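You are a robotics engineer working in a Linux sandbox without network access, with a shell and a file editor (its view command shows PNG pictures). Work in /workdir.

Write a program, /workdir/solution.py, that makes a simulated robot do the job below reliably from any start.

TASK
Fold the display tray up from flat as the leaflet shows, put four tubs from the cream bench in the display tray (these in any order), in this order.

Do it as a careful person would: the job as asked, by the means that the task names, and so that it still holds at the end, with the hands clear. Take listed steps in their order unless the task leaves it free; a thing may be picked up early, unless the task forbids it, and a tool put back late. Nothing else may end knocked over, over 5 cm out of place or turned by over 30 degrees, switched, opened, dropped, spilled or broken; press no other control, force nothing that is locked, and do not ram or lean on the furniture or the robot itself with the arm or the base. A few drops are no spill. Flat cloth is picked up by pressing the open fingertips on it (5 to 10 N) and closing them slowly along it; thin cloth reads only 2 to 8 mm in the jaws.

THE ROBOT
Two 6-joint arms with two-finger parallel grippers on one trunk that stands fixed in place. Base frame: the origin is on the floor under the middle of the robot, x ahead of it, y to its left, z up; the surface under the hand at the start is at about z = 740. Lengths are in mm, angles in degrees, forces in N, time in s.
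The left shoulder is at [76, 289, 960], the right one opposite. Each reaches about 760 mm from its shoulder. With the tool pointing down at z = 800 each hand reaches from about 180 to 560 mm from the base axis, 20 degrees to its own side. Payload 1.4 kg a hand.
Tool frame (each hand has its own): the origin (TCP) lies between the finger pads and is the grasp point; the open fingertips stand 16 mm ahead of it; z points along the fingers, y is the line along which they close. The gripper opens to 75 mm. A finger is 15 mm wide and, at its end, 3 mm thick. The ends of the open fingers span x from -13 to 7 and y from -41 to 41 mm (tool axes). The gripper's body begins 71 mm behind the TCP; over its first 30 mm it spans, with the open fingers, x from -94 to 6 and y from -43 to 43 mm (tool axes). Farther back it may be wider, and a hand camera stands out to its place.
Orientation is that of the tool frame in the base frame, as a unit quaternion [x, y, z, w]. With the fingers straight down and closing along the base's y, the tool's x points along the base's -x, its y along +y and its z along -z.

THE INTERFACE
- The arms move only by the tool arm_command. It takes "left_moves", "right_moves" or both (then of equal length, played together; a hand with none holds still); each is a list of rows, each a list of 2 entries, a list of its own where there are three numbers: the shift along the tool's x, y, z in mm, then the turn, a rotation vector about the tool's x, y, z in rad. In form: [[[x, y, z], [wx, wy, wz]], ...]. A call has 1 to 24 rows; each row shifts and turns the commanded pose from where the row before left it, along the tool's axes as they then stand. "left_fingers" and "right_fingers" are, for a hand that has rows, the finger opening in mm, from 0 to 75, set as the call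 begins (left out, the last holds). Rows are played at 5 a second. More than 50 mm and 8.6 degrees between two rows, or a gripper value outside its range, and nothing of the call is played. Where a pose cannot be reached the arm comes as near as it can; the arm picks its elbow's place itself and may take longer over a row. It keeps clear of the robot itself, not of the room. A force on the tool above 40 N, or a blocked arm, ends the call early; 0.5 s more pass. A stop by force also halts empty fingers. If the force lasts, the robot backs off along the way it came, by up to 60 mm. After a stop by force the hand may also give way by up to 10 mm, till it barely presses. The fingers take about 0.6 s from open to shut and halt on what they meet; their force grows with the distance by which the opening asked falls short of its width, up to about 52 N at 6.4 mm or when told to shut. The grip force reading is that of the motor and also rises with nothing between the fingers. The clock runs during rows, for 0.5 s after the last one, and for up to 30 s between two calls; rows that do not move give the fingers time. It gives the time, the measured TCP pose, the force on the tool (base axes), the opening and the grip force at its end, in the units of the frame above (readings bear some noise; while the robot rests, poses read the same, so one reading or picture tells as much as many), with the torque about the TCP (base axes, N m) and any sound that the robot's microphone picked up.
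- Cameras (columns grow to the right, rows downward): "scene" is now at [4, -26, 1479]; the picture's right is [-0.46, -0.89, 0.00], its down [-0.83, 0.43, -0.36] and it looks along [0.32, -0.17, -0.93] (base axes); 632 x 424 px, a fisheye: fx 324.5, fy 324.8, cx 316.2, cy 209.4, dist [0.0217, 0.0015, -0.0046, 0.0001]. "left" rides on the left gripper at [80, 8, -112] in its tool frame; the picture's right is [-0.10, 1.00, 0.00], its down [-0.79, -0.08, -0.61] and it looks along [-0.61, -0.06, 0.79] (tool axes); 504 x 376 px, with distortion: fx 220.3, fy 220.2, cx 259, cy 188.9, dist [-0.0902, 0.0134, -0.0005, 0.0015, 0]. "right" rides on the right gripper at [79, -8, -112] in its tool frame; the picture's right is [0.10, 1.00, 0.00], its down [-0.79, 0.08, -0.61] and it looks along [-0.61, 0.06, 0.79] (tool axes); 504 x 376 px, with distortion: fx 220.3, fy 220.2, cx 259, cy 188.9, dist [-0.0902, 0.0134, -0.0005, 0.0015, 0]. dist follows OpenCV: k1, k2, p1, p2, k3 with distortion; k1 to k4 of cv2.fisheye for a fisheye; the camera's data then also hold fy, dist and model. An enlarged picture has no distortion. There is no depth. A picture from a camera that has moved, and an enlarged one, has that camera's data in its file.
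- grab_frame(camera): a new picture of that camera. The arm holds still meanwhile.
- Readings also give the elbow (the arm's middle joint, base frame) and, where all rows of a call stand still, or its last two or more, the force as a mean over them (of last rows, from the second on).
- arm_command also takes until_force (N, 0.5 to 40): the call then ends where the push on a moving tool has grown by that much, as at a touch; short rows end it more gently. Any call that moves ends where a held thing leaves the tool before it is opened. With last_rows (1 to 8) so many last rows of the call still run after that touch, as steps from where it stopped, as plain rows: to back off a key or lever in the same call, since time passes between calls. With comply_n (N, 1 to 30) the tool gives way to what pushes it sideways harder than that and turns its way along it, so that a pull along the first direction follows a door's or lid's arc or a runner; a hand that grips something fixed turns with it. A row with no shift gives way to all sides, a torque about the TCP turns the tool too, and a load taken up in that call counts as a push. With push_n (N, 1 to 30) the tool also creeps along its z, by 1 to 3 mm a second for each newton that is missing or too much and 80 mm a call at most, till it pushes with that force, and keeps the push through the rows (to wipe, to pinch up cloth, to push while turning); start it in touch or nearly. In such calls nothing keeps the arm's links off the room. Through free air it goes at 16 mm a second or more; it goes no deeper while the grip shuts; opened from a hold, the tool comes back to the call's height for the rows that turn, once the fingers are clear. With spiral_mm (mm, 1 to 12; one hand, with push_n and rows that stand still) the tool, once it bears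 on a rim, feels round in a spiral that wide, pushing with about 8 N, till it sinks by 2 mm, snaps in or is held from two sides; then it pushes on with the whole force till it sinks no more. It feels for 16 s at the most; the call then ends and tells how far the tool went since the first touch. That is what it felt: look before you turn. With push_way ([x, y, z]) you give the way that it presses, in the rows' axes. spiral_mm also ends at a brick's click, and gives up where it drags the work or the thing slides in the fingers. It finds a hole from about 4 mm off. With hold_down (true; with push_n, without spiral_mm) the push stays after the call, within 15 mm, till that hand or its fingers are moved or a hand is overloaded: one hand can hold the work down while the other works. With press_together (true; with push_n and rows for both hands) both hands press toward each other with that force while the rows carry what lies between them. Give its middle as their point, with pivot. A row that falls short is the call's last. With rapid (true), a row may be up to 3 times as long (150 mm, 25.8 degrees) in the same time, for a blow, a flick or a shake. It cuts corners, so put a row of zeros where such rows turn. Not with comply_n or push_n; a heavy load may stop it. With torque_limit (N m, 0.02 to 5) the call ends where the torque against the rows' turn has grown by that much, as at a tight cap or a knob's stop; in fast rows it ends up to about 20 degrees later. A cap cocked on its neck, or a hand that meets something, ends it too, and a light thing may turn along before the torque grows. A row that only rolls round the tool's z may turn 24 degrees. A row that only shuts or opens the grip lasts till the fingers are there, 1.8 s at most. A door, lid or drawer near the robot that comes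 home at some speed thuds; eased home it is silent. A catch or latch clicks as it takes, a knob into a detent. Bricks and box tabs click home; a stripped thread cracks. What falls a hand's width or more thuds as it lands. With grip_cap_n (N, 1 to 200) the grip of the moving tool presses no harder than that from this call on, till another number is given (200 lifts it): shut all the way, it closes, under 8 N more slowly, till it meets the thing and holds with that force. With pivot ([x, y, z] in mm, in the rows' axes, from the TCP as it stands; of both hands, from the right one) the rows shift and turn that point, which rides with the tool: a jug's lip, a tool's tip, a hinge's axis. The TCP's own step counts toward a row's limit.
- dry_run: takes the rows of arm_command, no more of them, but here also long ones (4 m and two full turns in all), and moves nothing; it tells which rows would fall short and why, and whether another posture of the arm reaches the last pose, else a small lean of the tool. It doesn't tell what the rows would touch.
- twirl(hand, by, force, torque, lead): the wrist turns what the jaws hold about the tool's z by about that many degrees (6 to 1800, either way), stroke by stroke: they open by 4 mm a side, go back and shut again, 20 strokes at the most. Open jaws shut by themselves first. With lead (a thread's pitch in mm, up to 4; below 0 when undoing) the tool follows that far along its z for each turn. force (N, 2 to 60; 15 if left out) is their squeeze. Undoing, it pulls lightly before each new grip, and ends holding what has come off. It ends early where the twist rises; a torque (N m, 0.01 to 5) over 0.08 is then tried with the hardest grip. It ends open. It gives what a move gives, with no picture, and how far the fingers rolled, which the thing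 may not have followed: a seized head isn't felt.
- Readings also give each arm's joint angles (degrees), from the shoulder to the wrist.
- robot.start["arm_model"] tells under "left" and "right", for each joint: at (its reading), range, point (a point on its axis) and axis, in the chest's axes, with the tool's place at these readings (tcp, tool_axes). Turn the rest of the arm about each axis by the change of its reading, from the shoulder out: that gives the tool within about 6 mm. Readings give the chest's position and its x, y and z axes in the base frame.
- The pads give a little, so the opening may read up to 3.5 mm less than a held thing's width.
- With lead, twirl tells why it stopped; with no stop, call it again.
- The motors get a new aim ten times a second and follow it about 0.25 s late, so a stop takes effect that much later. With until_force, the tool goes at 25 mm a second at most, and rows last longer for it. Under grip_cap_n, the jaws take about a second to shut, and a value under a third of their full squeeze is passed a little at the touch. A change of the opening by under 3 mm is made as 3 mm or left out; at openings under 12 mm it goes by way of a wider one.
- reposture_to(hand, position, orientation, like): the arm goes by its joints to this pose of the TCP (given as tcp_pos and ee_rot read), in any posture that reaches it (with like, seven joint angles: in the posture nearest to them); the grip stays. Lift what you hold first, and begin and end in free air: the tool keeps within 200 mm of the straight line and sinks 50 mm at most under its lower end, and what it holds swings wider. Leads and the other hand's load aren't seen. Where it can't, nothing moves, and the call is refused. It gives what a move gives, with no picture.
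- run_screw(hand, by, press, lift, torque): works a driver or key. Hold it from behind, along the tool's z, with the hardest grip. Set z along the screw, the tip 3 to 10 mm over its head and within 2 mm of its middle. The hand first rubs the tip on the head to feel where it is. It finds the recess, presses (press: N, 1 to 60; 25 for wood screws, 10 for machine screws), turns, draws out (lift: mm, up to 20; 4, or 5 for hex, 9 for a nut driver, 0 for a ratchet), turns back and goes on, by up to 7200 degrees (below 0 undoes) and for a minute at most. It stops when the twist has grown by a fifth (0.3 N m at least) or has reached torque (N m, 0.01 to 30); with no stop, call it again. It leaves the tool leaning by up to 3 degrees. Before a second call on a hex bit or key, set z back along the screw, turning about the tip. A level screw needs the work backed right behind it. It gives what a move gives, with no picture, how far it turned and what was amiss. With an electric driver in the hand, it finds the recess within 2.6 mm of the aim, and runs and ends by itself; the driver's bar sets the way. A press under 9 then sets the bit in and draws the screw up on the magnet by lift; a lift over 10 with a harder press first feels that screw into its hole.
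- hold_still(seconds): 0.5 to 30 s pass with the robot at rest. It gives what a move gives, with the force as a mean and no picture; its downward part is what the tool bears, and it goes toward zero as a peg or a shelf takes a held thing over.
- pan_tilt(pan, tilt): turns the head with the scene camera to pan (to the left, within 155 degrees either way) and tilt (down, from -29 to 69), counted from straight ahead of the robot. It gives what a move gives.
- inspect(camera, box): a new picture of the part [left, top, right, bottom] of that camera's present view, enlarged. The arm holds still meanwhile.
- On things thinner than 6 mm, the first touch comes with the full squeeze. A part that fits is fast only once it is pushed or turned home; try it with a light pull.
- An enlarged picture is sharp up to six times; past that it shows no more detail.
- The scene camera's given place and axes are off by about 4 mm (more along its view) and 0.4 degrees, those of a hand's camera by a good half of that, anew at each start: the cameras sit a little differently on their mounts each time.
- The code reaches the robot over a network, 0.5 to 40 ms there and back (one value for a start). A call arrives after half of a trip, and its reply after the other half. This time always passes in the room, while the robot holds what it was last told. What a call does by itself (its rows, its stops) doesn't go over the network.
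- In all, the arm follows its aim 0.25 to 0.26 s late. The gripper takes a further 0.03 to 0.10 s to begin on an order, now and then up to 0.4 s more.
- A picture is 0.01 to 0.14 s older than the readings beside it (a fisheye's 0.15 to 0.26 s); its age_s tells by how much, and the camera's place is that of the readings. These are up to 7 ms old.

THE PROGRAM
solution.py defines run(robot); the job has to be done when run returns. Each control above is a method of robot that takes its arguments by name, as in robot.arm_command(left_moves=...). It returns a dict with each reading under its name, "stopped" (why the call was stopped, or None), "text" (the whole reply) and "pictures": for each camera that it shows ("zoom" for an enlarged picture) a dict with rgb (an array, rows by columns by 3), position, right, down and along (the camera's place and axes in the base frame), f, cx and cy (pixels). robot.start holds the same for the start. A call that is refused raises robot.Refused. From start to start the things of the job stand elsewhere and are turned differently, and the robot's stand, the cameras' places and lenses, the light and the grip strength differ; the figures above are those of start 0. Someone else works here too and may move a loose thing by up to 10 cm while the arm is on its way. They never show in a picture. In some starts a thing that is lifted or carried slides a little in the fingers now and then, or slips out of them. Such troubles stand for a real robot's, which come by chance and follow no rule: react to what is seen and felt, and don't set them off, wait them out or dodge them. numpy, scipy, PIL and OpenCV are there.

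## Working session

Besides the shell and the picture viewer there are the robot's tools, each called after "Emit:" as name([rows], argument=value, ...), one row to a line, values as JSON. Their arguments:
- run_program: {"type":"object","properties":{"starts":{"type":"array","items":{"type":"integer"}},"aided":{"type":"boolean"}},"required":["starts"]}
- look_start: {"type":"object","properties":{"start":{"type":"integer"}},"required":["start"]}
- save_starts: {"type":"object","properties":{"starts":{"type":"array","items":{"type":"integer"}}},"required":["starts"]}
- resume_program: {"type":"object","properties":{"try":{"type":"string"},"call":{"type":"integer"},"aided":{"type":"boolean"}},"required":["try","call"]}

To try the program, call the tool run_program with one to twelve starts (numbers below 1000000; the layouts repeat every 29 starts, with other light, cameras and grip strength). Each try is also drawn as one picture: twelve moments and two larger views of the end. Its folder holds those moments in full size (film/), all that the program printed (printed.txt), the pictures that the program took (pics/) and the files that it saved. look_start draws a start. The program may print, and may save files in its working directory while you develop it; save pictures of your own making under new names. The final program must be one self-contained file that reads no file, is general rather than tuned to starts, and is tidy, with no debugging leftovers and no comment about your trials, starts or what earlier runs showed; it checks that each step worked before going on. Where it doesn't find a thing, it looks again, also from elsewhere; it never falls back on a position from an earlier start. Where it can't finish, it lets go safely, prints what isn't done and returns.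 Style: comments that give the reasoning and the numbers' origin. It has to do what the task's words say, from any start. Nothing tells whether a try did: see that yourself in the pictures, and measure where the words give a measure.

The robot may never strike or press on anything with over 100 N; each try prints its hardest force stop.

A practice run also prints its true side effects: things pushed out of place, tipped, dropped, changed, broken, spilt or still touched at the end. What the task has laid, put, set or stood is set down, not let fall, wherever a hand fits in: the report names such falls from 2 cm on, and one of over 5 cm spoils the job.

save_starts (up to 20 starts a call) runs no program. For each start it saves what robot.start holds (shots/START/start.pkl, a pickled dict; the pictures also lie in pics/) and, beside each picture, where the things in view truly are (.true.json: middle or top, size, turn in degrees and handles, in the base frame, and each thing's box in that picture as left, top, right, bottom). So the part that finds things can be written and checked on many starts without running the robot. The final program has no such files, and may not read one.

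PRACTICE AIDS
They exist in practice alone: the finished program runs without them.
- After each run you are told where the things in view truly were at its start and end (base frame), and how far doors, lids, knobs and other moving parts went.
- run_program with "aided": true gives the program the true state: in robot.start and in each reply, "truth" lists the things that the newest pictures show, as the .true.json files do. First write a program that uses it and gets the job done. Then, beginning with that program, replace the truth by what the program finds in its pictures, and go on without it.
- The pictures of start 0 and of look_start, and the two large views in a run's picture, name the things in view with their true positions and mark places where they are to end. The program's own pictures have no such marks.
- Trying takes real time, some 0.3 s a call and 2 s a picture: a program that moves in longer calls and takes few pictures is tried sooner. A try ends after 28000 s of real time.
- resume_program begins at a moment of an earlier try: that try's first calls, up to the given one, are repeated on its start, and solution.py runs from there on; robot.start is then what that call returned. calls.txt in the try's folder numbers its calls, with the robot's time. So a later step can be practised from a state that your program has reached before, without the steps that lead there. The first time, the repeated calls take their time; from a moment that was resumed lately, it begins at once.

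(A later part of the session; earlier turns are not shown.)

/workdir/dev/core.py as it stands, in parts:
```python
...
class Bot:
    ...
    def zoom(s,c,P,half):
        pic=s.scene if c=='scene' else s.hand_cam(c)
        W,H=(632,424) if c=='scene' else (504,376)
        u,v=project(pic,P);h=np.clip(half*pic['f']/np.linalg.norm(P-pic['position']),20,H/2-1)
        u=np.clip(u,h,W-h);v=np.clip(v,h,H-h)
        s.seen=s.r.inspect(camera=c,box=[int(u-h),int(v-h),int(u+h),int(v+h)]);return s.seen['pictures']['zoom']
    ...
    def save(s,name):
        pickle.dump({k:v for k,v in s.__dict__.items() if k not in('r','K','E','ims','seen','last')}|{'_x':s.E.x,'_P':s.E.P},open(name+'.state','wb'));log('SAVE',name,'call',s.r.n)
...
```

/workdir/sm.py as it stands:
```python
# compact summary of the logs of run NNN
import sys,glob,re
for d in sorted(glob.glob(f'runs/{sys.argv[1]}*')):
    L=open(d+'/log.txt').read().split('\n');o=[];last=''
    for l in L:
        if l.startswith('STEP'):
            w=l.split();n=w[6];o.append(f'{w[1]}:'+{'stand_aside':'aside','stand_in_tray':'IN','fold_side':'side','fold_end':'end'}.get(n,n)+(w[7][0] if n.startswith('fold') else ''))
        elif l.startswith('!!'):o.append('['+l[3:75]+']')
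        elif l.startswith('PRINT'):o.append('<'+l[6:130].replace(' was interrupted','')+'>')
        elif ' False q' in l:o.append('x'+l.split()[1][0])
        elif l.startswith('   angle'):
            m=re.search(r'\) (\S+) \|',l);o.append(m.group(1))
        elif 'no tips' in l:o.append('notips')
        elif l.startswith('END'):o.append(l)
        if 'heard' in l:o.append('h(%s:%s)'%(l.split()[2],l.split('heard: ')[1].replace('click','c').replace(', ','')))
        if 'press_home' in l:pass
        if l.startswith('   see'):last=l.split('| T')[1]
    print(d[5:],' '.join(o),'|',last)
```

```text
truly, at the start (base frame, mm): display tray middle [438.0, 89.0, 741.0], turned 129.0 degrees; tub middle [315.0, 339.0, 780.0], turned -85.0 degrees; display tray inside top [435.0, 87.0, 743.0], turned 129.0 degrees; tub middle [387.0, -214.0, 780.0], turned -84.0 degrees; tub middle [489.0, -302.0, 780.0], turned -123.0 degrees; tub middle [547.0, 288.0, 780.0], turned -133.0 degrees; display tray right back ear middle [280.0, 119.0, 741.0], turned to 0.0 degrees (shut 90.0, open 0.0); display tray left back ear middle [432.0, -71.0, 741.0], turned to 0.0 degrees (shut 90.0, open 0.0); display tray back wall middle [355.0, 23.0, 741.0], turned to 0.0 degrees (shut 90.0, open 0.0); display tray right outer wall middle [367.0, 177.0, 741.0], turned to 0.0 degrees (shut 90.0, open 0.0); display tray right wall top middle [350.0, 198.0, 741.0], turned to 0.0 degrees (shut 90.0, open 0.0); display tray right inner wall middle [334.0, 219.0, 741.0], turned to 0.0 degrees (shut 90.0, open 0.0); display tray right front ear middle [443.0, 249.0, 741.0], turned to 0.0 degrees (shut 90.0, open 0.0); display tray left outer wall middle [508.0, 1.0, 741.0], turned to 0.0 degrees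 (shut 90.0, open 0.0); display tray left wall top middle [525.0, -20.0, 741.0], turned to 0.0 degrees (shut 90.0, open 0.0); display tray left inner wall middle [542.0, -41.0, 741.0], turned to 0.0 degrees (shut 90.0, open 0.0)
truly, at the end (base frame, mm): display tray middle [428.0, 8.0, 741.0], turned -89.0 degrees; tub middle [390.0, 44.0, 783.0], turned -139.0 degrees; display tray inside top [432.0, 8.0, 743.0], turned -89.0 degrees; tub middle [391.0, -27.0, 783.0], turned -119.0 degrees; tub middle [460.0, -29.0, 783.0], turned -65.0 degrees; tub middle [455.0, 40.0, 783.0], turned -71.0 degrees; display tray left front ear middle [381.0, 92.0, 765.0], turned to 89.7 degrees (shut 90.0, open 0.0); display tray right front ear middle [384.0, -78.0, 765.0], turned to 89.7 degrees (shut 90.0, open 0.0); display tray left wall top middle [426.0, 93.0, 790.0], turned to 88.0 degrees (shut 90.0, open 0.0); display tray right wall top middle [430.0, -78.0, 790.0], turned to 88.5 degrees (shut 90.0, open 0.0)
truly, parts that move: display tray right back ear turns from 90 (shut) to 0 (open) degrees: 0 at the start, -78.8 to 160.1 on the way, 89.6 at the end; display tray left back ear turns from 90 (shut) to 0 (open) degrees: 0 at the start, -78.8 to 166.3 on the way, 89.7 at the end; display tray back wall turns from 90 (shut) to 0 (open) degrees: 0 at the start, -0.1 to 161.2 on the way, 89.4 at the end; display tray right outer wall turns from 90 (shut) to 0 (open) degrees: 0 at the start, 0 to 92.7 on the way, 89.4 at the end; display tray right wall top turns from 90 (shut) to 0 (open) degrees: 0 at the start, 0 to 99.2 on the way, 88.5 at the end; display tray right inner wall turns from 90 (shut) to 0 (open) degrees: 0 at the start, 0 to 112.2 on the way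, 90.6 at the end; display tray right front ear turns from 90 (shut) to 0 (open) degrees: 0 at the start, -78.9 to 160.1 on the way, 89.7 at the end; display tray left outer wall turns from 90 (shut) to 0 (open) degrees: 0 at the start, 0 to 90.6 on the way, 89.4 at the end
Done: the tray is folded and locked, and the four tubs stand in it.

start 40017: the program ran to its end; ended at 574 s after 378 calls; force stops 0; side effects: none; picture: runs/094_start40017/film.png
truly, at the start (base frame, mm): display tray middle [445.0, -42.0, 741.0], turned -52.0 degrees; tub middle [501.0, -373.0, 780.0], turned -97.0 degrees; display tray inside top [448.0, -40.0, 743.0], turned -52.0 degrees; tub middle [360.0, 208.0, 780.0], turned -113.0 degrees; tub middle [402.0, -282.0, 780.0], turned -127.0 degrees; tub middle [366.0, 294.0, 780.0], turned -100.0 degrees; display tray left inner wall middle [341.0, 88.0, 741.0], turned to 0.0 degrees (shut 90.0, open 0.0); display tray left wall top middle [358.0, 67.0, 741.0], turned to 0.0 degrees (shut 90.0, open 0.0); display tray left outer wall middle [375.0, 46.0, 741.0], turned to 0.0 degrees (shut 90.0, open 0.0); display tray front wall middle [362.0, -108.0, 741.0], turned to 0.0 degrees (shut 90.0, open 0.0); display tray left front ear middle [288.0, -12.0, 741.0], turned to 0.0 degrees (shut 90.0, open 0.0); display tray left back ear middle [451.0, 118.0, 741.0], turned to 0.0 degrees (shut 90.0, open 0.0); display tray right front ear middle [439.0, -202.0, 741.0], turned to 0.0 degrees (shut 90.0, open 0.0); display tray back wall middle [528.0, 23.0, 741.0], turned to 0.0 degrees (shut 90.0, open 0.0); display tray right outer wall middle [515.0, -130.0, 741.0], turned to 0.0 degrees (shut 90.0, open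 0.0); display tray right wall top middle [532.0, -152.0, 741.0], turned to 0.0 degrees (shut 90.0, open 0.0)
truly, at the end (base frame, mm): display tray middle [434.0, -4.0, 741.0], turned 91.0 degrees; tub middle [470.0, -38.0, 783.0], turned -100.0 degrees; display tray inside top [430.0, -4.0, 743.0], turned 91.0 degrees; tub middle [466.0, 36.0, 783.0], turned -161.0 degrees; tub middle [398.0, 32.0, 783.0], turned -107.0 degrees; tub middle [399.0, -40.0, 783.0], turned -62.0 degrees; display tray left back ear middle [390.0, -90.0, 765.0], turned to 89.7 degrees (shut 90.0, open 0.0); display tray left wall top middle [435.0, -89.0, 790.0], turned to 85.7 degrees (shut 90.0, open 0.0); display tray right back ear middle [387.0, 80.0, 765.0], turned to 89.7 degrees (shut 90.0, open 0.0)
truly, parts that move: display tray left inner wall turns from 90 (shut) to 0 (open) degrees: 0 at the start, 0 to 112.4 on the way, 93.4 at the end; display tray left wall top turns from 90 (shut) to 0 (open) degrees: 0 at the start, 0 to 99.8 on the way, 85.7 at the end; display tray left outer wall turns from 90 (shut) to 0 (open) degrees: 0 at the start, 0 to 92.5 on the way, 89.4 at the end; display tray front wall turns from 90 (shut) to 0 (open) degrees: 0 at the start, -0.1 to 161.2 on the way, 89.4 at the end; display tray left front ear turns from 90 (shut) to 0 (open) degrees: 0 at the start, -78.3 to 159.8 on the way, 89.6 at the end; display tray left back ear turns from 90 (shut) to 0 (open) degrees: 0 at the start, -78.5 to 160.3 on the way, 89.7 at the end; display tray right front ear turns from 90 (shut) to 0 (open) degrees: 0 at the start, -78.3 to 165.8 on the way, 89.7 at the end; display tray back wall turns from 90 (shut) to 0 (open) degrees: 0 at the start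, -0.1 to 161.1 on the way, 89.4 at the end
Done: the tray is folded and locked, and the four tubs stand in it.

start 40018: the program ran to its end; ended at 622 s after 414 calls; force stops 0; side effects: none; picture: runs/094_start40018/film.png
truly, at the start (base frame, mm): display tray middle [419.0, 18.0, 741.0], turned -115.0 degrees; tub middle [465.0, 268.0, 780.0], turned -114.0 degrees; display tray inside top [422.0, 16.0, 743.0], turned -115.0 degrees; tub middle [282.0, 250.0, 780.0], turned -101.0 degrees; tub middle [456.0, -306.0, 780.0], turned -77.0 degrees; tub middle [305.0, -270.0, 780.0], turned -100.0 degrees; display tray left front ear middle [375.0, 172.0, 741.0], turned to 0.0 degrees (shut 90.0, open 0.0); display tray right inner wall middle [349.0, -134.0, 741.0], turned to 0.0 degrees (shut 90.0, open 0.0); display tray right wall top middle [360.0, -109.0, 741.0], turned to 0.0 degrees (shut 90.0, open 0.0); display tray right outer wall middle [371.0, -84.0, 741.0], turned to 0.0 degrees (shut 90.0, open 0.0); display tray front wall middle [323.0, 62.0, 741.0], turned to 0.0 degrees (shut 90.0, open 0.0); display tray right back ear middle [462.0, -136.0, 741.0], turned to 0.0 degrees (shut 90.0, open 0.0); display tray left outer wall middle [466.0, 120.0, 741.0], turned to 0.0 degrees (shut 90.0, open 0.0); display tray left wall top middle [477.0, 145.0, 741.0], turned to 0.0 degrees (shut 90.0, open 0.0); display tray left inner wall middle [488.0, 169.0, 741.0], turned to 0.0 degrees (shut 90.0, open 0.0); display tray right front ear middle [273.0, -49.0, 741.0], turned to 0.0 degrees (shut 90.0, open 0.0)
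truly, at the end (base frame, mm): display tray middle [427.0, 0.0, 741.0], turned -88.0 degrees; tub middle [392.0, 33.0, 783.0], turned -127.0 degrees; display tray inside top [431.0, 0.0, 743.0], turned -88.0 degrees; tub middle [392.0, -35.0, 783.0], turned -114.0 degrees; tub middle [456.0, 31.0, 783.0], turned -57.0 degrees; tub middle [462.0, -36.0, 783.0], turned -94.0 degrees; display tray left front ear middle [379.0, 83.0, 765.0], turned to 89.7 degrees (shut 90.0, open 0.0); display tray right front ear middle [386.0, -87.0, 765.0], turned to 89.7 degrees (shut 90.0, open 0.0); display tray left wall top middle [424.0, 85.0, 790.0], turned to 86.6 degrees (shut 90.0, open 0.0); display tray right wall top middle [431.0, -86.0, 790.0], turned to 84.1 degrees (shut 90.0, open 0.0); display tray left outer wall middle [424.0, 88.0, 766.0], turned to 89.4 degrees (shut 90.0, open 0.0)
truly, parts that move: display tray left front ear turns from 90 (shut) to 0 (open) degrees: 0 at the start, -78.6 to 162.8 on the way, 89.7 at the end; display tray right inner wall turns from 90 (shut) to 0 (open) degrees: 0 at the start, 0 to 111.2 on the way, 95 at the end; display tray right wall top turns from 90 (shut) to 0 (open) degrees: 0 at the start, -0.1 to 99.8 on the way, 84.1 at the end; display tray right outer wall turns from 90 (shut) to 0 (open) degrees: 0 at the start, 0 to 92.8 on the way, 89.4 at the end; display tray front wall turns from 90 (shut) to 0 (open) degrees: 0 at the start, -0.1 to 161.2 on the way, 89.4 at the end; display tray right back ear turns from 90 (shut) to 0 (open) degrees: 0 at the start, -77.5 to 159.3 on the way, 89.6 at the end; display tray left outer wall turns from 90 (shut) to 0 (open) degrees: 0 at the start, 0 to 90.5 on the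 way, 89.4 at the end; display tray left wall top turns from 90 (shut) to 0 (open) degrees: 0 at the start, -0.4 to 99.8 on the way, 86.6 at the end
fold_end was interrupted: the edge of the card does not come up
Done: the tray is folded and locked, and the four tubs stand in it.

start 40019: the program ran to its end; ended at 591 s after 395 calls; force stops 0; side effects: none; picture: runs/094_start40019/film.png
truly, at the start (base frame, mm): display tray middle [492.0, -66.0, 741.0], turned -94.0 degrees; tub middle [339.0, -258.0, 780.0], turned -119.0 degrees; display tray inside top [496.0, -67.0, 743.0], turned -94.0 degrees; tub middle [301.0, -342.0, 780.0], turned -90.0 degrees; tub middle [296.0, 257.0, 780.0], turned -56.0 degrees; tub middle [455.0, 282.0, 780.0], turned -61.0 degrees; display tray right front ear middle [379.0, -180.0, 741.0], turned to 0.0 degrees (shut 90.0, open 0.0); display tray left front ear middle [397.0, 63.0, 741.0], turned to 0.0 degrees (shut 90.0, open 0.0); display tray front wall middle [387.0, -58.0, 741.0], turned to 0.0 degrees (shut 90.0, open 0.0); display tray right outer wall middle [484.0, -178.0, 741.0], turned to 0.0 degrees (shut 90.0, open 0.0); display tray right wall top middle [482.0, -206.0, 741.0], turned to 0.0 degrees (shut 90.0, open 0.0); display tray left inner wall middle [505.0, 100.0, 741.0], turned to 0.0 degrees (shut 90.0, open 0.0); display tray left wall top middle [503.0, 73.0, 741.0], turned to 0.0 degrees (shut 90.0, open 0.0); display tray right inner wall middle [480.0, -233.0, 741.0], turned to 0.0 degrees (shut 90.0, open 0.0); display tray left outer wall middle [500.0, 46.0, 741.0], turned to 0.0 degrees (shut 90.0, open 0.0); display tray right back ear middle [587.0, -195.0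, 741.0], turned to 0.0 degrees (shut 90.0, open 0.0)
truly, at the end (base frame, mm): display tray middle [438.0, -2.0, 741.0], turned -88.0 degrees; tub middle [471.0, -37.0, 783.0], turned -97.0 degrees; display tray inside top [442.0, -2.0, 743.0], turned -88.0 degrees; tub middle [401.0, 29.0, 783.0], turned -65.0 degrees; tub middle [403.0, -38.0, 783.0], turned -70.0 degrees; tub middle [468.0, 31.0, 783.0], turned -31.0 degrees; display tray right front ear middle [396.0, -89.0, 765.0], turned to 89.7 degrees (shut 90.0, open 0.0); display tray right wall top middle [441.0, -87.0, 790.0], turned to 85.2 degrees (shut 90.0, open 0.0); display tray left front ear middle [389.0, 81.0, 765.0], turned to 89.7 degrees (shut 90.0, open 0.0); display tray right outer wall middle [441.0, -90.0, 766.0], turned to 89.4 degrees (shut 90.0, open 0.0)
truly, parts that move: display tray right front ear turns from 90 (shut) to 0 (open) degrees: 0 at the start, -78.8 to 159.7 on the way, 89.7 at the end; display tray left front ear turns from 90 (shut) to 0 (open) degrees: 0 at the start, -78.8 to 165.5 on the way, 89.7 at the end; display tray front wall turns from 90 (shut) to 0 (open) degrees: 0 at the start, -0.1 to 161.4 on the way, 89.4 at the end; display tray right outer wall turns from 90 (shut) to 0 (open) degrees: 0 at the start, 0 to 92.5 on the way, 89.4 at the end; display tray right wall top turns from 90 (shut) to 0 (open) degrees: 0 at the start, 0 to 99.8 on the way, 85.2 at the end; display tray left inner wall turns from 90 (shut) to 0 (open) degrees: 0 at the start, -0.2 to 109.9 on the way, 90 at the end; display tray left wall top turns from 90 (shut) to 0 (open) degrees: 0 at the start, -0.5 to 100 on the way, 89.2 at the end; display tray right inner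 wall turns from 90 (shut) to 0 (open) degrees: 0 at the start, 0 to 112.3 on the way, 93.9 at the end
Done: the tray is folded and locked, and the four tubs stand in it.

start 40020: the program ran to its end; ended at 556 s after 367 calls; force stops 0; side effects: none; picture: runs/094_start40020/film.png
truly, at the start (base frame, mm): display tray middle [445.0, -40.0, 741.0], turned -149.0 degrees; tub middle [370.0, 202.0, 780.0], turned -117.0 degrees; display tray inside top [447.0, -44.0, 743.0], turned -149.0 degrees; tub middle [463.0, 236.0, 780.0], turned -112.0 degrees; tub middle [455.0, -337.0, 780.0], turned -94.0 degrees; tub middle [354.0, -423.0, 780.0], turned -101.0 degrees; display tray right front ear middle [288.0, -14.0, 741.0], turned to 0.0 degrees (shut 90.0, open 0.0); display tray front wall middle [391.0, 50.0, 741.0], turned to 0.0 degrees (shut 90.0, open 0.0); display tray right outer wall middle [349.0, -98.0, 741.0], turned to 0.0 degrees (shut 90.0, open 0.0); display tray right wall top middle [326.0, -112.0, 741.0], turned to 0.0 degrees (shut 90.0, open 0.0); display tray right inner wall middle [302.0, -126.0, 741.0], turned to 0.0 degrees (shut 90.0, open 0.0); display tray right back ear middle [395.0, -192.0, 741.0], turned to 0.0 degrees (shut 90.0, open 0.0); display tray left front ear middle [496.0, 112.0, 741.0], turned to 0.0 degrees (shut 90.0, open 0.0); display tray back wall middle [500.0, -131.0, 741.0], turned to 0.0 degrees (shut 90.0, open 0.0); display tray left outer wall middle [542.0, 17.0, 741.0], turned to 0.0 degrees (shut 90.0, open 0.0); display tray left wall top middle [565.0, 32.0, 741.0], turned to 0.0 degrees (shut 90.0, open 0.0)
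truly, at the end (base frame, mm): display tray middle [443.0, -9.0, 741.0], turned -88.0 degrees; tub middle [407.0, 28.0, 783.0], turned -99.0 degrees; display tray inside top [447.0, -9.0, 743.0], turned -88.0 degrees; tub middle [475.0, 34.0, 783.0], turned 174.0 degrees; tub middle [474.0, -47.0, 783.0], turned -57.0 degrees; tub middle [407.0, -47.0, 783.0], turned -104.0 degrees; display tray right front ear middle [400.0, -96.0, 765.0], turned to 89.7 degrees (shut 90.0, open 0.0); display tray right wall top middle [445.0, -94.0, 790.0], turned to 90.6 degrees (shut 90.0, open 0.0); display tray left front ear middle [395.0, 75.0, 765.0], turned to 89.7 degrees (shut 90.0, open 0.0); display tray right outer wall middle [445.0, -98.0, 766.0], turned to 89.4 degrees (shut 90.0, open 0.0)
truly, parts that move: display tray right front ear turns from 90 (shut) to 0 (open) degrees: 0 at the start, -78.7 to 160.6 on the way, 89.7 at the end; display tray front wall turns from 90 (shut) to 0 (open) degrees: 0 at the start, -0.1 to 161.2 on the way, 89.4 at the end; display tray right outer wall turns from 90 (shut) to 0 (open) degrees: 0 at the start, 0 to 92.7 on the way, 89.4 at the end; display tray right wall top turns from 90 (shut) to 0 (open) degrees: 0 at the start, 0 to 99.3 on the way, 90.6 at the end; display tray right inner wall turns from 90 (shut) to 0 (open) degrees: 0 at the start, 0 to 110.7 on the way, 88.6 at the end; display tray right back ear turns from 90 (shut) to 0 (open) degrees: 0 at the start, -77.9 to 159.5 on the way, 89.6 at the end; display tray left front ear turns from 90 (shut) to 0 (open) degrees: 0 at the start, -77.9 to 166.3 on the way, 89.7 at the end; display tray back wall turns from 90 (shut) to 0 (open) degrees: 0 at the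 start, -0.1 to 161 on the way, 89.4 at the end
Done: the tray is folded and locked, and the four tubs stand in it.

start 40021: the program ran to its end; ended at 597 s after 395 calls; force stops 1, the hardest at 40 N; side effects: none; picture: runs/094_start40021/film.png
truly, at the start (base frame, mm): display tray middle [510.0, -41.0, 741.0], turned 78.0 degrees; tub middle [366.0, -252.0, 780.0], turned -104.0 degrees; display tray inside top [506.0, -40.0, 743.0], turned 78.0 degrees; tub middle [367.0, 217.0, 780.0], turned -61.0 degrees; tub middle [390.0, -377.0, 780.0], turned -113.0 degrees; tub middle [543.0, 278.0, 780.0], turned -114.0 degrees; display tray left back ear middle [383.0, -138.0, 741.0], turned to 0.0 degrees (shut 90.0, open 0.0); display tray back wall middle [407.0, -19.0, 741.0], turned to 0.0 degrees (shut 90.0, open 0.0); display tray right back ear middle [433.0, 99.0, 741.0], turned to 0.0 degrees (shut 90.0, open 0.0); display tray left wall top middle [482.0, -178.0, 741.0], turned to 0.0 degrees (shut 90.0, open 0.0); display tray left inner wall middle [476.0, -204.0, 741.0], turned to 0.0 degrees (shut 90.0, open 0.0); display tray left outer wall middle [487.0, -151.0, 741.0], turned to 0.0 degrees (shut 90.0, open 0.0); display tray right outer wall middle [533.0, 69.0, 741.0], turned to 0.0 degrees (shut 90.0, open 0.0); display tray right wall top middle [539.0, 96.0, 741.0], turned to 0.0 degrees (shut 90.0, open 0.0); display tray right inner wall middle [544.0, 123.0, 741.0], turned to 0.0 degrees (shut 90.0, open 0.0); display tray left front ear middle [588.0, -181.0, 741.0], turned to 0.0 degrees (shut 90.0, open 0.0)
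truly, at the end (base frame, mm): display tray middle [446.0, -8.0, 741.0], turned 91.0 degrees; tub middle [480.0, -44.0, 783.0], turned -83.0 degrees; display tray inside top [442.0, -8.0, 743.0], turned 91.0 degrees; tub middle [408.0, 30.0, 783.0], turned -55.0 degrees; tub middle [480.0, 32.0, 783.0], turned 166.0 degrees; tub middle [411.0, -45.0, 783.0], turned -94.0 degrees; display tray left back ear middle [403.0, -94.0, 765.0], turned to 89.7 degrees (shut 90.0, open 0.0); display tray left wall top middle [448.0, -93.0, 790.0], turned to 88.9 degrees (shut 90.0, open 0.0); display tray left outer wall middle [449.0, -96.0, 766.0], turned to 89.4 degrees (shut 90.0, open 0.0); display tray right back ear middle [399.0, 76.0, 765.0], turned to 89.7 degrees (shut 90.0, open 0.0); display tray left inner wall middle [448.0, -89.0, 766.0], turned to 90.3 degrees (shut 90.0, open 0.0)
truly, parts that move: display tray left back ear turns from 90 (shut) to 0 (open) degrees: 0 at the start, -78.4 to 159.6 on the way, 89.7 at the end; display tray back wall turns from 90 (shut) to 0 (open) degrees: 0 at the start, -0.1 to 161.1 on the way, 89.4 at the end; display tray right back ear turns from 90 (shut) to 0 (open) degrees: 0 at the start, -77.8 to 161.3 on the way, 89.7 at the end; display tray left wall top turns from 90 (shut) to 0 (open) degrees: 0 at the start, 0 to 99.4 on the way, 88.9 at the end; display tray left inner wall turns from 90 (shut) to 0 (open) degrees: 0 at the start, 0 to 111 on the way, 90.3 at the end; display tray left outer wall turns from 90 (shut) to 0 (open) degrees: 0 at the start, 0 to 92.4 on the way, 89.4 at the end; display tray right outer wall turns from 90 (shut) to 0 (open) degrees: 0 at the start, 0 to 90.5 on the way, 89.4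 at the end; display tray right wall top turns from 90 (shut) to 0 (open) degrees: 0 at the start, -1 to 99.9 on the way, 94.1 at the end
drag was interrupted: stopped in row 3 (right hand): the force on the tool passed its limit at 40 N (the readings are from after the stop); the commanded pose is now the measured one
Done: the tray is folded and locked, and the four tubs stand in it.

start 40022: the program ran to its end; ended at 599 s after 390 calls; force stops 0; side effects: none; picture: runs/094_start40022/film.png
truly, at the start (base frame, mm): display tray middle [519.0, 25.0, 741.0], turned 46.0 degrees; tub middle [547.0, -310.0, 780.0], turned -74.0 degrees; display tray inside top [517.0, 27.0, 743.0], turned 46.0 degrees; tub middle [434.0, 243.0, 780.0], turned -61.0 degrees; tub middle [401.0, -247.0, 780.0], turned -74.0 degrees; tub middle [461.0, 346.0, 780.0], turned -104.0 degrees; display tray left back ear middle [360.0, 9.0, 741.0], turned to 0.0 degrees (shut 90.0, open 0.0); display tray left inner wall middle [404.0, -96.0, 741.0], turned to 0.0 degrees (shut 90.0, open 0.0); display tray back wall middle [443.0, 98.0, 741.0], turned to 0.0 degrees (shut 90.0, open 0.0); display tray left wall top middle [423.0, -76.0, 741.0], turned to 0.0 degrees (shut 90.0, open 0.0); display tray left outer wall middle [442.0, -57.0, 741.0], turned to 0.0 degrees (shut 90.0, open 0.0); display tray left front ear middle [511.0, -135.0, 741.0], turned to 0.0 degrees (shut 90.0, open 0.0); display tray right back ear middle [528.0, 185.0, 741.0], turned to 0.0 degrees (shut 90.0, open 0.0); display tray right outer wall middle [597.0, 106.0, 741.0], turned to 0.0 degrees (shut 90.0, open 0.0); display tray right wall top middle [616.0, 126.0, 741.0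], turned to 0.0 degrees (shut 90.0, open 0.0); display tray front wall middle [596.0, -48.0, 741.0], turned to 0.0 degrees (shut 90.0, open 0.0)
truly, at the end (base frame, mm): display tray middle [447.0, 1.0, 741.0], turned 91.0 degrees; tub middle [408.0, 39.0, 783.0], turned -59.0 degrees; display tray inside top [443.0, 1.0, 743.0], turned 91.0 degrees; tub middle [412.0, -37.0, 783.0], turned -75.0 degrees; tub middle [480.0, -39.0, 783.0], turned 57.0 degrees; tub middle [476.0, 41.0, 783.0], turned -144.0 degrees; display tray left back ear middle [402.0, -85.0, 765.0], turned to 89.7 degrees (shut 90.0, open 0.0); display tray right back ear middle [400.0, 86.0, 765.0], turned to 89.7 degrees (shut 90.0, open 0.0); display tray left wall top middle [448.0, -84.0, 790.0], turned to 87.3 degrees (shut 90.0, open 0.0)
truly, parts that move: display tray left back ear turns from 90 (shut) to 0 (open) degrees: 0 at the start, -77.7 to 160.1 on the way, 89.7 at the end; display tray left inner wall turns from 90 (shut) to 0 (open) degrees: 0 at the start, 0 to 111.1 on the way, 91.8 at the end; display tray back wall turns from 90 (shut) to 0 (open) degrees: 0 at the start, -0.1 to 161 on the way, 89.4 at the end; display tray left wall top turns from 90 (shut) to 0 (open) degrees: 0 at the start, 0 to 99.3 on the way, 87.3 at the end; display tray left outer wall turns from 90 (shut) to 0 (open) degrees: 0 at the start, 0 to 92.9 on the way, 89.4 at the end; display tray left front ear turns from 90 (shut) to 0 (open) degrees: 0 at the start, -78.6 to 159.3 on the way, 89.6 at the end; display tray right back ear turns from 90 (shut) to 0 (open) degrees: 0 at the start, -77.7 to 165.9 on the way, 89.7 at the end; display tray right outer wall turns from 90 (shut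) to 0 (open) degrees: 0 at the start, 0 to 90.6 on the way, 89.4 at the end
Done: the tray is folded and locked, and the four tubs stand in it.

start 40023: the program ran to its end; ended at 544 s after 354 calls; force stops 0; side effects: none; picture: runs/094_start40023/film.png
truly, at the start (base frame, mm): display tray middle [435.0, -38.0, 741.0], turned 167.0 degrees; tub middle [502.0, 242.0, 780.0], turned -120.0 degrees; display tray inside top [434.0, -42.0, 743.0], turned 167.0 degrees; tub middle [570.0, -294.0, 780.0], turned -97.0 degrees; tub middle [582.0, 367.0, 780.0], turned -109.0 degrees; tub middle [374.0, -246.0, 780.0], turned -115.0 degrees; display tray back wall middle [411.0, -141.0, 741.0], turned to 0.0 degrees (shut 90.0, open 0.0); display tray right back ear middle [293.0, -112.0, 741.0], turned to -0.0 degrees (shut 90.0, open 0.0); display tray right outer wall middle [325.0, -12.0, 741.0], turned to 0.0 degrees (shut 90.0, open 0.0); display tray left back ear middle [529.0, -168.0, 741.0], turned to 0.0 degrees (shut 90.0, open 0.0); display tray right wall top middle [299.0, -6.0, 741.0], turned to 0.0 degrees (shut 90.0, open 0.0); display tray right inner wall middle [273.0, 0.0, 741.0], turned to 0.0 degrees (shut 90.0, open 0.0); display tray left outer wall middle [544.0, -64.0, 741.0], turned to 0.0 degrees (shut 90.0, open 0.0); display tray left wall top middle [571.0, -70.0, 741.0], turned to 0.0 degrees (shut 90.0, open 0.0); display tray left inner wall middle [597.0, -77.0, 741.0], turned to 0.0 degrees (shut 90.0, open 0.0); display tray front wall middle [459.0, 65.0, 741.0], turned to 0.0 degrees (shut 90.0, open 0.0)
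truly, at the end (base frame, mm): display tray middle [447.0, -8.0, 741.0], turned -87.0 degrees; tub middle [477.0, 22.0, 783.0], turned -79.0 degrees; display tray inside top [451.0, -8.0, 743.0], turned -87.0 degrees; tub middle [481.0, -46.0, 783.0], turned -68.0 degrees; tub middle [408.0, 25.0, 783.0], turned -90.0 degrees; tub middle [406.0, -39.0, 783.0], turned -141.0 degrees; display tray right front ear middle [405.0, -95.0, 765.0], turned to 89.7 degrees (shut 90.0, open 0.0); display tray right wall top middle [450.0, -93.0, 790.0], turned to 89.7 degrees (shut 90.0, open 0.0); display tray right outer wall middle [451.0, -97.0, 766.0], turned to 89.4 degrees (shut 90.0, open 0.0); display tray left front ear middle [398.0, 75.0, 765.0], turned to 89.7 degrees (shut 90.0, open 0.0)
truly, parts that move: display tray back wall turns from 90 (shut) to 0 (open) degrees: 0 at the start, -0.1 to 161 on the way, 89.4 at the end; display tray right back ear turns from 90 (shut) to 0 (open) degrees: -0 at the start, -77.9 to 161.2 on the way, 89.6 at the end; display tray right outer wall turns from 90 (shut) to 0 (open) degrees: 0 at the start, 0 to 92.4 on the way, 89.4 at the end; display tray left back ear turns from 90 (shut) to 0 (open) degrees: 0 at the start, -77.9 to 172 on the way, 89.7 at the end; display tray right wall top turns from 90 (shut) to 0 (open) degrees: 0 at the start, 0 to 99.9 on the way, 89.7 at the end; display tray right inner wall turns from 90 (shut) to 0 (open) degrees: 0 at the start, 0 to 112.3 on the way, 89.4 at the end; display tray left outer wall turns from 90 (shut) to 0 (open) degrees: 0 at the start, 0 to 90.5 on the way, 89.4 at the end; display tray left wall top turns from 90 (shut) to 0 (open) degrees: 0 at the start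, -0.4 to 99.9 on the way, 89.7 at the end
Done: the tray is folded and locked, and the four tubs stand in it.

start 40037: the program ran to its end; ended at 628 s after 393 calls; force stops 0; side effects: none; picture: runs/094_start40037/film.png
truly, at the start (base frame, mm): display tray middle [516.0, 101.0, 741.0], turned 123.0 degrees; tub middle [523.0, -199.0, 780.0], turned -52.0 degrees; display tray inside top [512.0, 99.0, 743.0], turned 123.0 degrees; tub middle [625.0, -159.0, 780.0], turned -12.0 degrees; tub middle [301.0, 40.0, 780.0], turned -56.0 degrees; tub middle [362.0, 317.0, 780.0], turned -43.0 degrees; display tray right back ear middle [362.0, 146.0, 741.0], turned to 0.0 degrees (shut 90.0, open 0.0); display tray back wall middle [427.0, 43.0, 741.0], turned to 0.0 degrees (shut 90.0, open 0.0); display tray right wall top middle [439.0, 218.0, 741.0], turned to 0.0 degrees (shut 90.0, open 0.0); display tray right outer wall middle [454.0, 195.0, 741.0], turned to 0.0 degrees (shut 90.0, open 0.0); display tray right inner wall middle [425.0, 241.0, 741.0], turned to 0.0 degrees (shut 90.0, open 0.0); display tray right front ear middle [537.0, 260.0, 741.0], turned to 0.0 degrees (shut 90.0, open 0.0); display tray left back ear middle [495.0, -58.0, 741.0], turned to 0.0 degrees (shut 90.0, open 0.0); display tray left outer wall middle [577.0, 7.0, 741.0], turned to 0.0 degrees (shut 90.0, open 0.0); display tray front wall middle [604.0, 159.0, 741.0], turned to 0.0 degrees (shut 90.0, open 0.0); display tray left wall top middle [592.0, -16.0, 741.0], turned to 0.0 degrees (shut 90.0, open 0.0)
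truly, at the end (base frame, mm): display tray middle [479.0, 17.0, 741.0], turned -89.0 degrees; tub middle [507.0, 45.0, 783.0], turned -72.0 degrees; display tray inside top [483.0, 17.0, 743.0], turned -89.0 degrees; tub middle [438.0, 52.0, 783.0], turned -72.0 degrees; tub middle [505.0, -22.0, 783.0], turned 6.0 degrees; tub middle [432.0, -19.0, 783.0], turned -87.0 degrees; display tray left front ear middle [432.0, 101.0, 765.0], turned to 89.7 degrees (shut 90.0, open 0.0); display tray left wall top middle [477.0, 102.0, 789.0], turned to 92.1 degrees (shut 90.0, open 0.0)
truly, parts that move: display tray right back ear turns from 90 (shut) to 0 (open) degrees: 0 at the start, -78.7 to 159.4 on the way, 89.6 at the end; display tray back wall turns from 90 (shut) to 0 (open) degrees: 0 at the start, -0.1 to 161.1 on the way, 89.4 at the end; display tray right wall top turns from 90 (shut) to 0 (open) degrees: 0 at the start, 0 to 99.2 on the way, 92.1 at the end; display tray right outer wall turns from 90 (shut) to 0 (open) degrees: 0 at the start, 0 to 92.2 on the way, 89.4 at the end; display tray right inner wall turns from 90 (shut) to 0 (open) degrees: 0 at the start, 0 to 111.1 on the way, 87 at the end; display tray right front ear turns from 90 (shut) to 0 (open) degrees: 0 at the start, -78.6 to 159 on the way, 89.7 at the end; display tray left back ear turns from 90 (shut) to 0 (open) degrees: 0 at the start, -78.7 to 165.3 on the way, 89.7 at the end; display tray left outer wall turns from 90 (shut) to 0 (open) degrees: 0 at the start, 0 to 90.5 on the way, 89.4 at the end
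Done: the tray is folded and locked, and the four tubs stand in it.
```

```bash
cd /workdir && python3 sm.py 094 | cut -c1-420; grep -E "STEP|found|put_down" runs/094_start40037/log.txt | head -32 | cut -c1-170; python3 - <<'E'
from PIL import Image
import glob
ds=sorted(glob.glob('runs/094_*'))
m=Image.new('RGB',(1280,960))
for i,d in enumerate(ds):
    f=sorted(glob.glob(d+'/pics/*zoom.png'))[-1]
    m.paste(Image.open(f).resize((320,320)),(320*(i%4),320*(i//4)))
m.save('v.png')
E
```

```text
094_start40013 7:calibrate 38:aside [put_down stopped in row 2 (left hand): the force on the tool changed by ] 53:aside 65:aside [put_down stopped in row 2 (right hand): the force on the tool changed by] 80:drag 92:drag 104:sider 82 83 81 147:sidel 82 86 81 190:swivel 201:endr h(tuck:cc) 260:endl h(tuck:cc) 328:IN 342:IN [put_down stopped in row 8 (right hand): the force on the tool changed by] 359:IN 373:IN 387:None
094_start40014 7:calibrate 38:aside 50:aside 62:aside 74:aside 86:drag 98:drag 109:sider 84 85 81 152:sidel 84 90 78 195:swivel 206:endr h(tuck:cc) 257:endl h(tuck:cc) 309:IN 323:IN [put_down stopped in row 8 (right hand): the force on the tool changed by] 340:IN 354:IN 371:None <Done: the tray is folded and locked, and the four tubs stand in it.> END t 574 real 1088 |  
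094_start40015 7:calibrate 38:aside 50:aside 62:aside 74:aside 86:drag 98:drag 110:drag 120:sider 82 86 80 163:sidel 84 86 80 206:swivel 217:endr h(tuck:cc) 274:endl <fold_end: the edge of the card does not come up> 310:endl h(tuck:cc) 370:IN [put_down stopped in row 6 (right hand): the force on the tool changed by] 387:IN [put_down stopped in row 8 (right hand): the force on the tool changed by] 404:IN 418:IN 432:No
094_start40016 7:calibrate 38:aside 50:aside 65:aside 77:aside 89:drag 101:drag 111:sider 85 86 80 155:sidel 84 88 78 198:swivel 209:endr h(tuck:cc) 260:endl h(tuck:cc) 320:IN 334:IN 348:IN 362:IN 376:None <Done: the tray is folded and locked, and the four tubs stand in it.> END t 574 real 1077 |  
094_start40017 7:calibrate 38:aside 50:aside [put_down stopped in row 8 (left hand): the force on the tool changed by ] 65:aside [put_down stopped in row 2 (left hand): the force on the tool changed by ] 80:drag 92:drag 102:sider 84 85 80 145:sidel 83 86 80 188:swivel 199:endr h(tuck:cc) 250:endl h(tuck:cc) 318:IN [put_down stopped in row 6 (right hand): the force on the tool changed by] 335:IN 350:IN 364:IN 378:None
094_start40018 7:calibrate 38:aside 53:aside 65:aside 77:aside 89:drag 101:drag 112:sider 84 86 80 155:sidel 82 84 81 198:swivel 209:endr h(tuck:cc) 268:endl <fold_end: the edge of the card does not come up> 304:endl h(tuck:cc) 355:IN 369:IN [put_down stopped in row 8 (right hand): the force on the tool changed by] 386:IN 400:IN 414:None <Done: the tray is folded and locked, and the four tubs stand in it.> END t 622 
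094_start40019 7:calibrate 38:aside 50:aside 62:aside [put_down stopped in row 2 (left hand): the force on the tool changed by ] 77:drag xs 90:drag 102:drag 112:sider 84 85 81 156:sidel 84 87 80 199:swivel 210:endr h(tuck:cc) 269:endl h(tuck:cc) 336:IN 350:IN [put_down stopped in row 8 (right hand): the force on the tool changed by] 367:IN 381:IN 395:None <Done: the tray is folded and locked, and the four tubs stand 
094_start40020 7:calibrate 38:aside [put_down stopped in row 2 (left hand): the force on the tool changed by ] 53:aside [put_down stopped in row 2 (left hand): the force on the tool changed by ] 68:drag 80:sider 84 86 80 123:aside 135:sidel 84 87 81 178:swivel 189:endr h(tuck:cc) 247:endl h(tuck:cc) 307:IN [put_down stopped in row 6 (right hand): the force on the tool changed by] 324:IN 339:IN 353:IN 367:None <Done: 
094_start40021 7:calibrate 38:aside 50:aside [put_down stopped in row 2 (left hand): the force on the tool changed by ] 65:aside 77:drag [drag stopped in row 3 (right hand): the force on the tool passed its lim] <drag: stopped in row 3 (right hand): the force on the tool passed its limit at 40 N (the readings are from a> xs 91:drag 103:drag 114:sider 86 86 82 158:sidel 84 86 79 201:swivel 212:endr h(tuck:cc) 271:endl
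094_start40022 7:calibrate 38:aside 50:aside [put_down stopped in row 2 (right hand): the force on the tool changed by] 65:aside 77:drag xs 90:drag 101:drag 110:sider 86 87 81 154:sidel 83 88 80 197:swivel 208:endr h(tuck:cc) 265:endl h(tuck:cc) 333:IN 347:IN 362:IN 376:IN 390:None <Done: the tray is folded and locked, and the four tubs stand in it.> END t 598 real 1156 |  
094_start40023 7:calibrate 38:aside 50:aside 62:aside 74:drag 84:sider 86 88 83 127:sidel 84 85 80 170:swivel 181:endr h(tuck:cc) 232:endl h(tuck:cc) 292:IN [put_down stopped in row 6 (right hand): the force on the tool changed by] 309:IN [put_down stopped in row 8 (right hand): the force on the tool changed by] 326:IN 340:IN 354:None <Done: the tray is folded and locked, and the four tubs stand in it.> END t 544 rea
094_start40037 7:calibrate 38:aside 50:aside 65:aside 77:aside [put_down stopped in row 2 (right hand): the force on the tool changed by] 92:drag xs 105:drag 115:sider 87 86 80 159:sidel 84 87 78 202:swivel 213:endr h(tuck:cc) 271:endl h(tuck:cc) 330:IN [put_down stopped in row 6 (right hand): the force on the tool changed by] 347:IN 362:IN [put_down stopped in row 6 (left hand): the force on the tool changed by ] 37
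   found [363.5 317. ] [ 523.8 -198.9] [ 625.3 -159.5] [302.2  40.2] filled 0 | T  
STEP 7 t 6 real 11 calibrate site None
   found [ 521.8 -196.4] [360.3 318.8] [ 623.1 -156.5] [299.8  41.9] filled 0 | T  
STEP 38 t 48 real 82 stand_aside [299.8  41.9] site [465.  20.]
  45    63 put_down    l [ 254.1 -149.4   46.8] L [-1  0] e [ 3.   0.7 -0.6] F [-1  0  3] w 46.7 11.2
  46    65 put_down    l [ 253.1 -148.9   46. ] L [0 0] e [ 2.   1.1 -1.4] F [-1  1  1] w 59.8 0.0
  47    66 put_down    l [ 251.4 -147.3  120.2] L [0 1] e [0.4 2.9 1.2] F [ 0  0 -2] w 59.8 0.2
   found [ 521.8 -196.4] [360.2 318.8] [ 623.2 -156.5] [251.8 234. ] filled 0 | T  
STEP 50 t 68 real 119 stand_aside [360.2 318.8] site [465.  20.]
  60    82 put_down    l [319.2  17.8  48.1] L [-1 -1] e [ 1.5 -3.8  1.4] F [-1  2 11] w 47.4 9.7
  61    85 put_down    l [319.   17.3  49.2] L [-1 -1] e [ 1.3 -4.2  2.5] F [0 1 0] w 60.2 0.2
  62    86 put_down    l [318.3  23.6 119.1] L [0 1] e [1.  1.9 0.1] F [ 1 -1 -1] w 60.2 0.1
   found [ 521.8 -196.3] [359.  378.5] [ 623.2 -156.5] [251.9 233.9] filled 0 | T  
STEP 65 t 88 real 150 stand_aside [ 623.2 -156.5] site [465.  20.]
  72   102 put_down    r [341.1 -65.6  48.7] L [-14  31] e [1.8 2.4 6.7] F [-1 -2  9] w 47.0 9.1
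  73   104 put_down    r [341.5 -66.4  49.6] L [-14  31] e [2.2 1.6 7.6] F [-2 -3  0] w 60.2 0.1
  74   106 put_down    r [342.8 -61.7 122. ] L [-14  31] e [ 0.3 -0.5  0.1] F [ 0  0 -2] w 60.2 0.1
   found [ 522.2 -196.8] [359.1 378.3] [251.9 233.8] [ 639.1 -220. ] filled 0 | T  
STEP 77 t 110 real 179 stand_aside [ 522.2 -196.8] site [465.  20.]
!! put_down stopped in row 2 (right hand): the force on the tool changed by as much as was asked; the commanded pose now lies on the row's line, as far along as the tool 
  84   126 put_down    r [ 437.8 -141.4   52.2] L [-18  23] e [0. 0. 0.] F [-6 -7  1] w 47.0 9.1
   SNAP 0 !!put_down 
  86   128 put_down    r [ 438.2 -141.6   52.6] L [-18  23] e [ 0.4 -0.3  0.4] F [1 0 1] w 60.2 0.1
  87   129 put_down    r [ 440.9 -133.7  118.2] L [-18  24] e [ 2.2  3.1 -3. ] F [ 1  3 -3] w 60.2 0.1
   found [359.  378.4] [ 628.  -338.5] [ 639.1 -220. ] [251.8 233.8] filled 0 | T  
STEP 92 t 134 real 215 drag [465.  20.] 56.92779575205407 site [465.  20.]
   found [359.1 378.5] [ 627.9 -338.3] [ 638.9 -219.9] [252. 234.] filled 0 | T  
STEP 105 t 152 real 249 drag [465.  20.] 16.025824986097604 site [465.  20.]
   found [358.3 378.4] [ 627.1 -338.4] [251.2 233.8] [ 638.1 -220. ] filled 0 | T  
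STEP 115 t 168 real 277 fold_side right site [465.  20.]
   found [358.  378.7] [ 627.  -337.9] [ 637.8 -219.4] [250.9 234.1] filled 0 | T  
STEP 159 t 246 real 439 fold_side left site [465.  20.]
```

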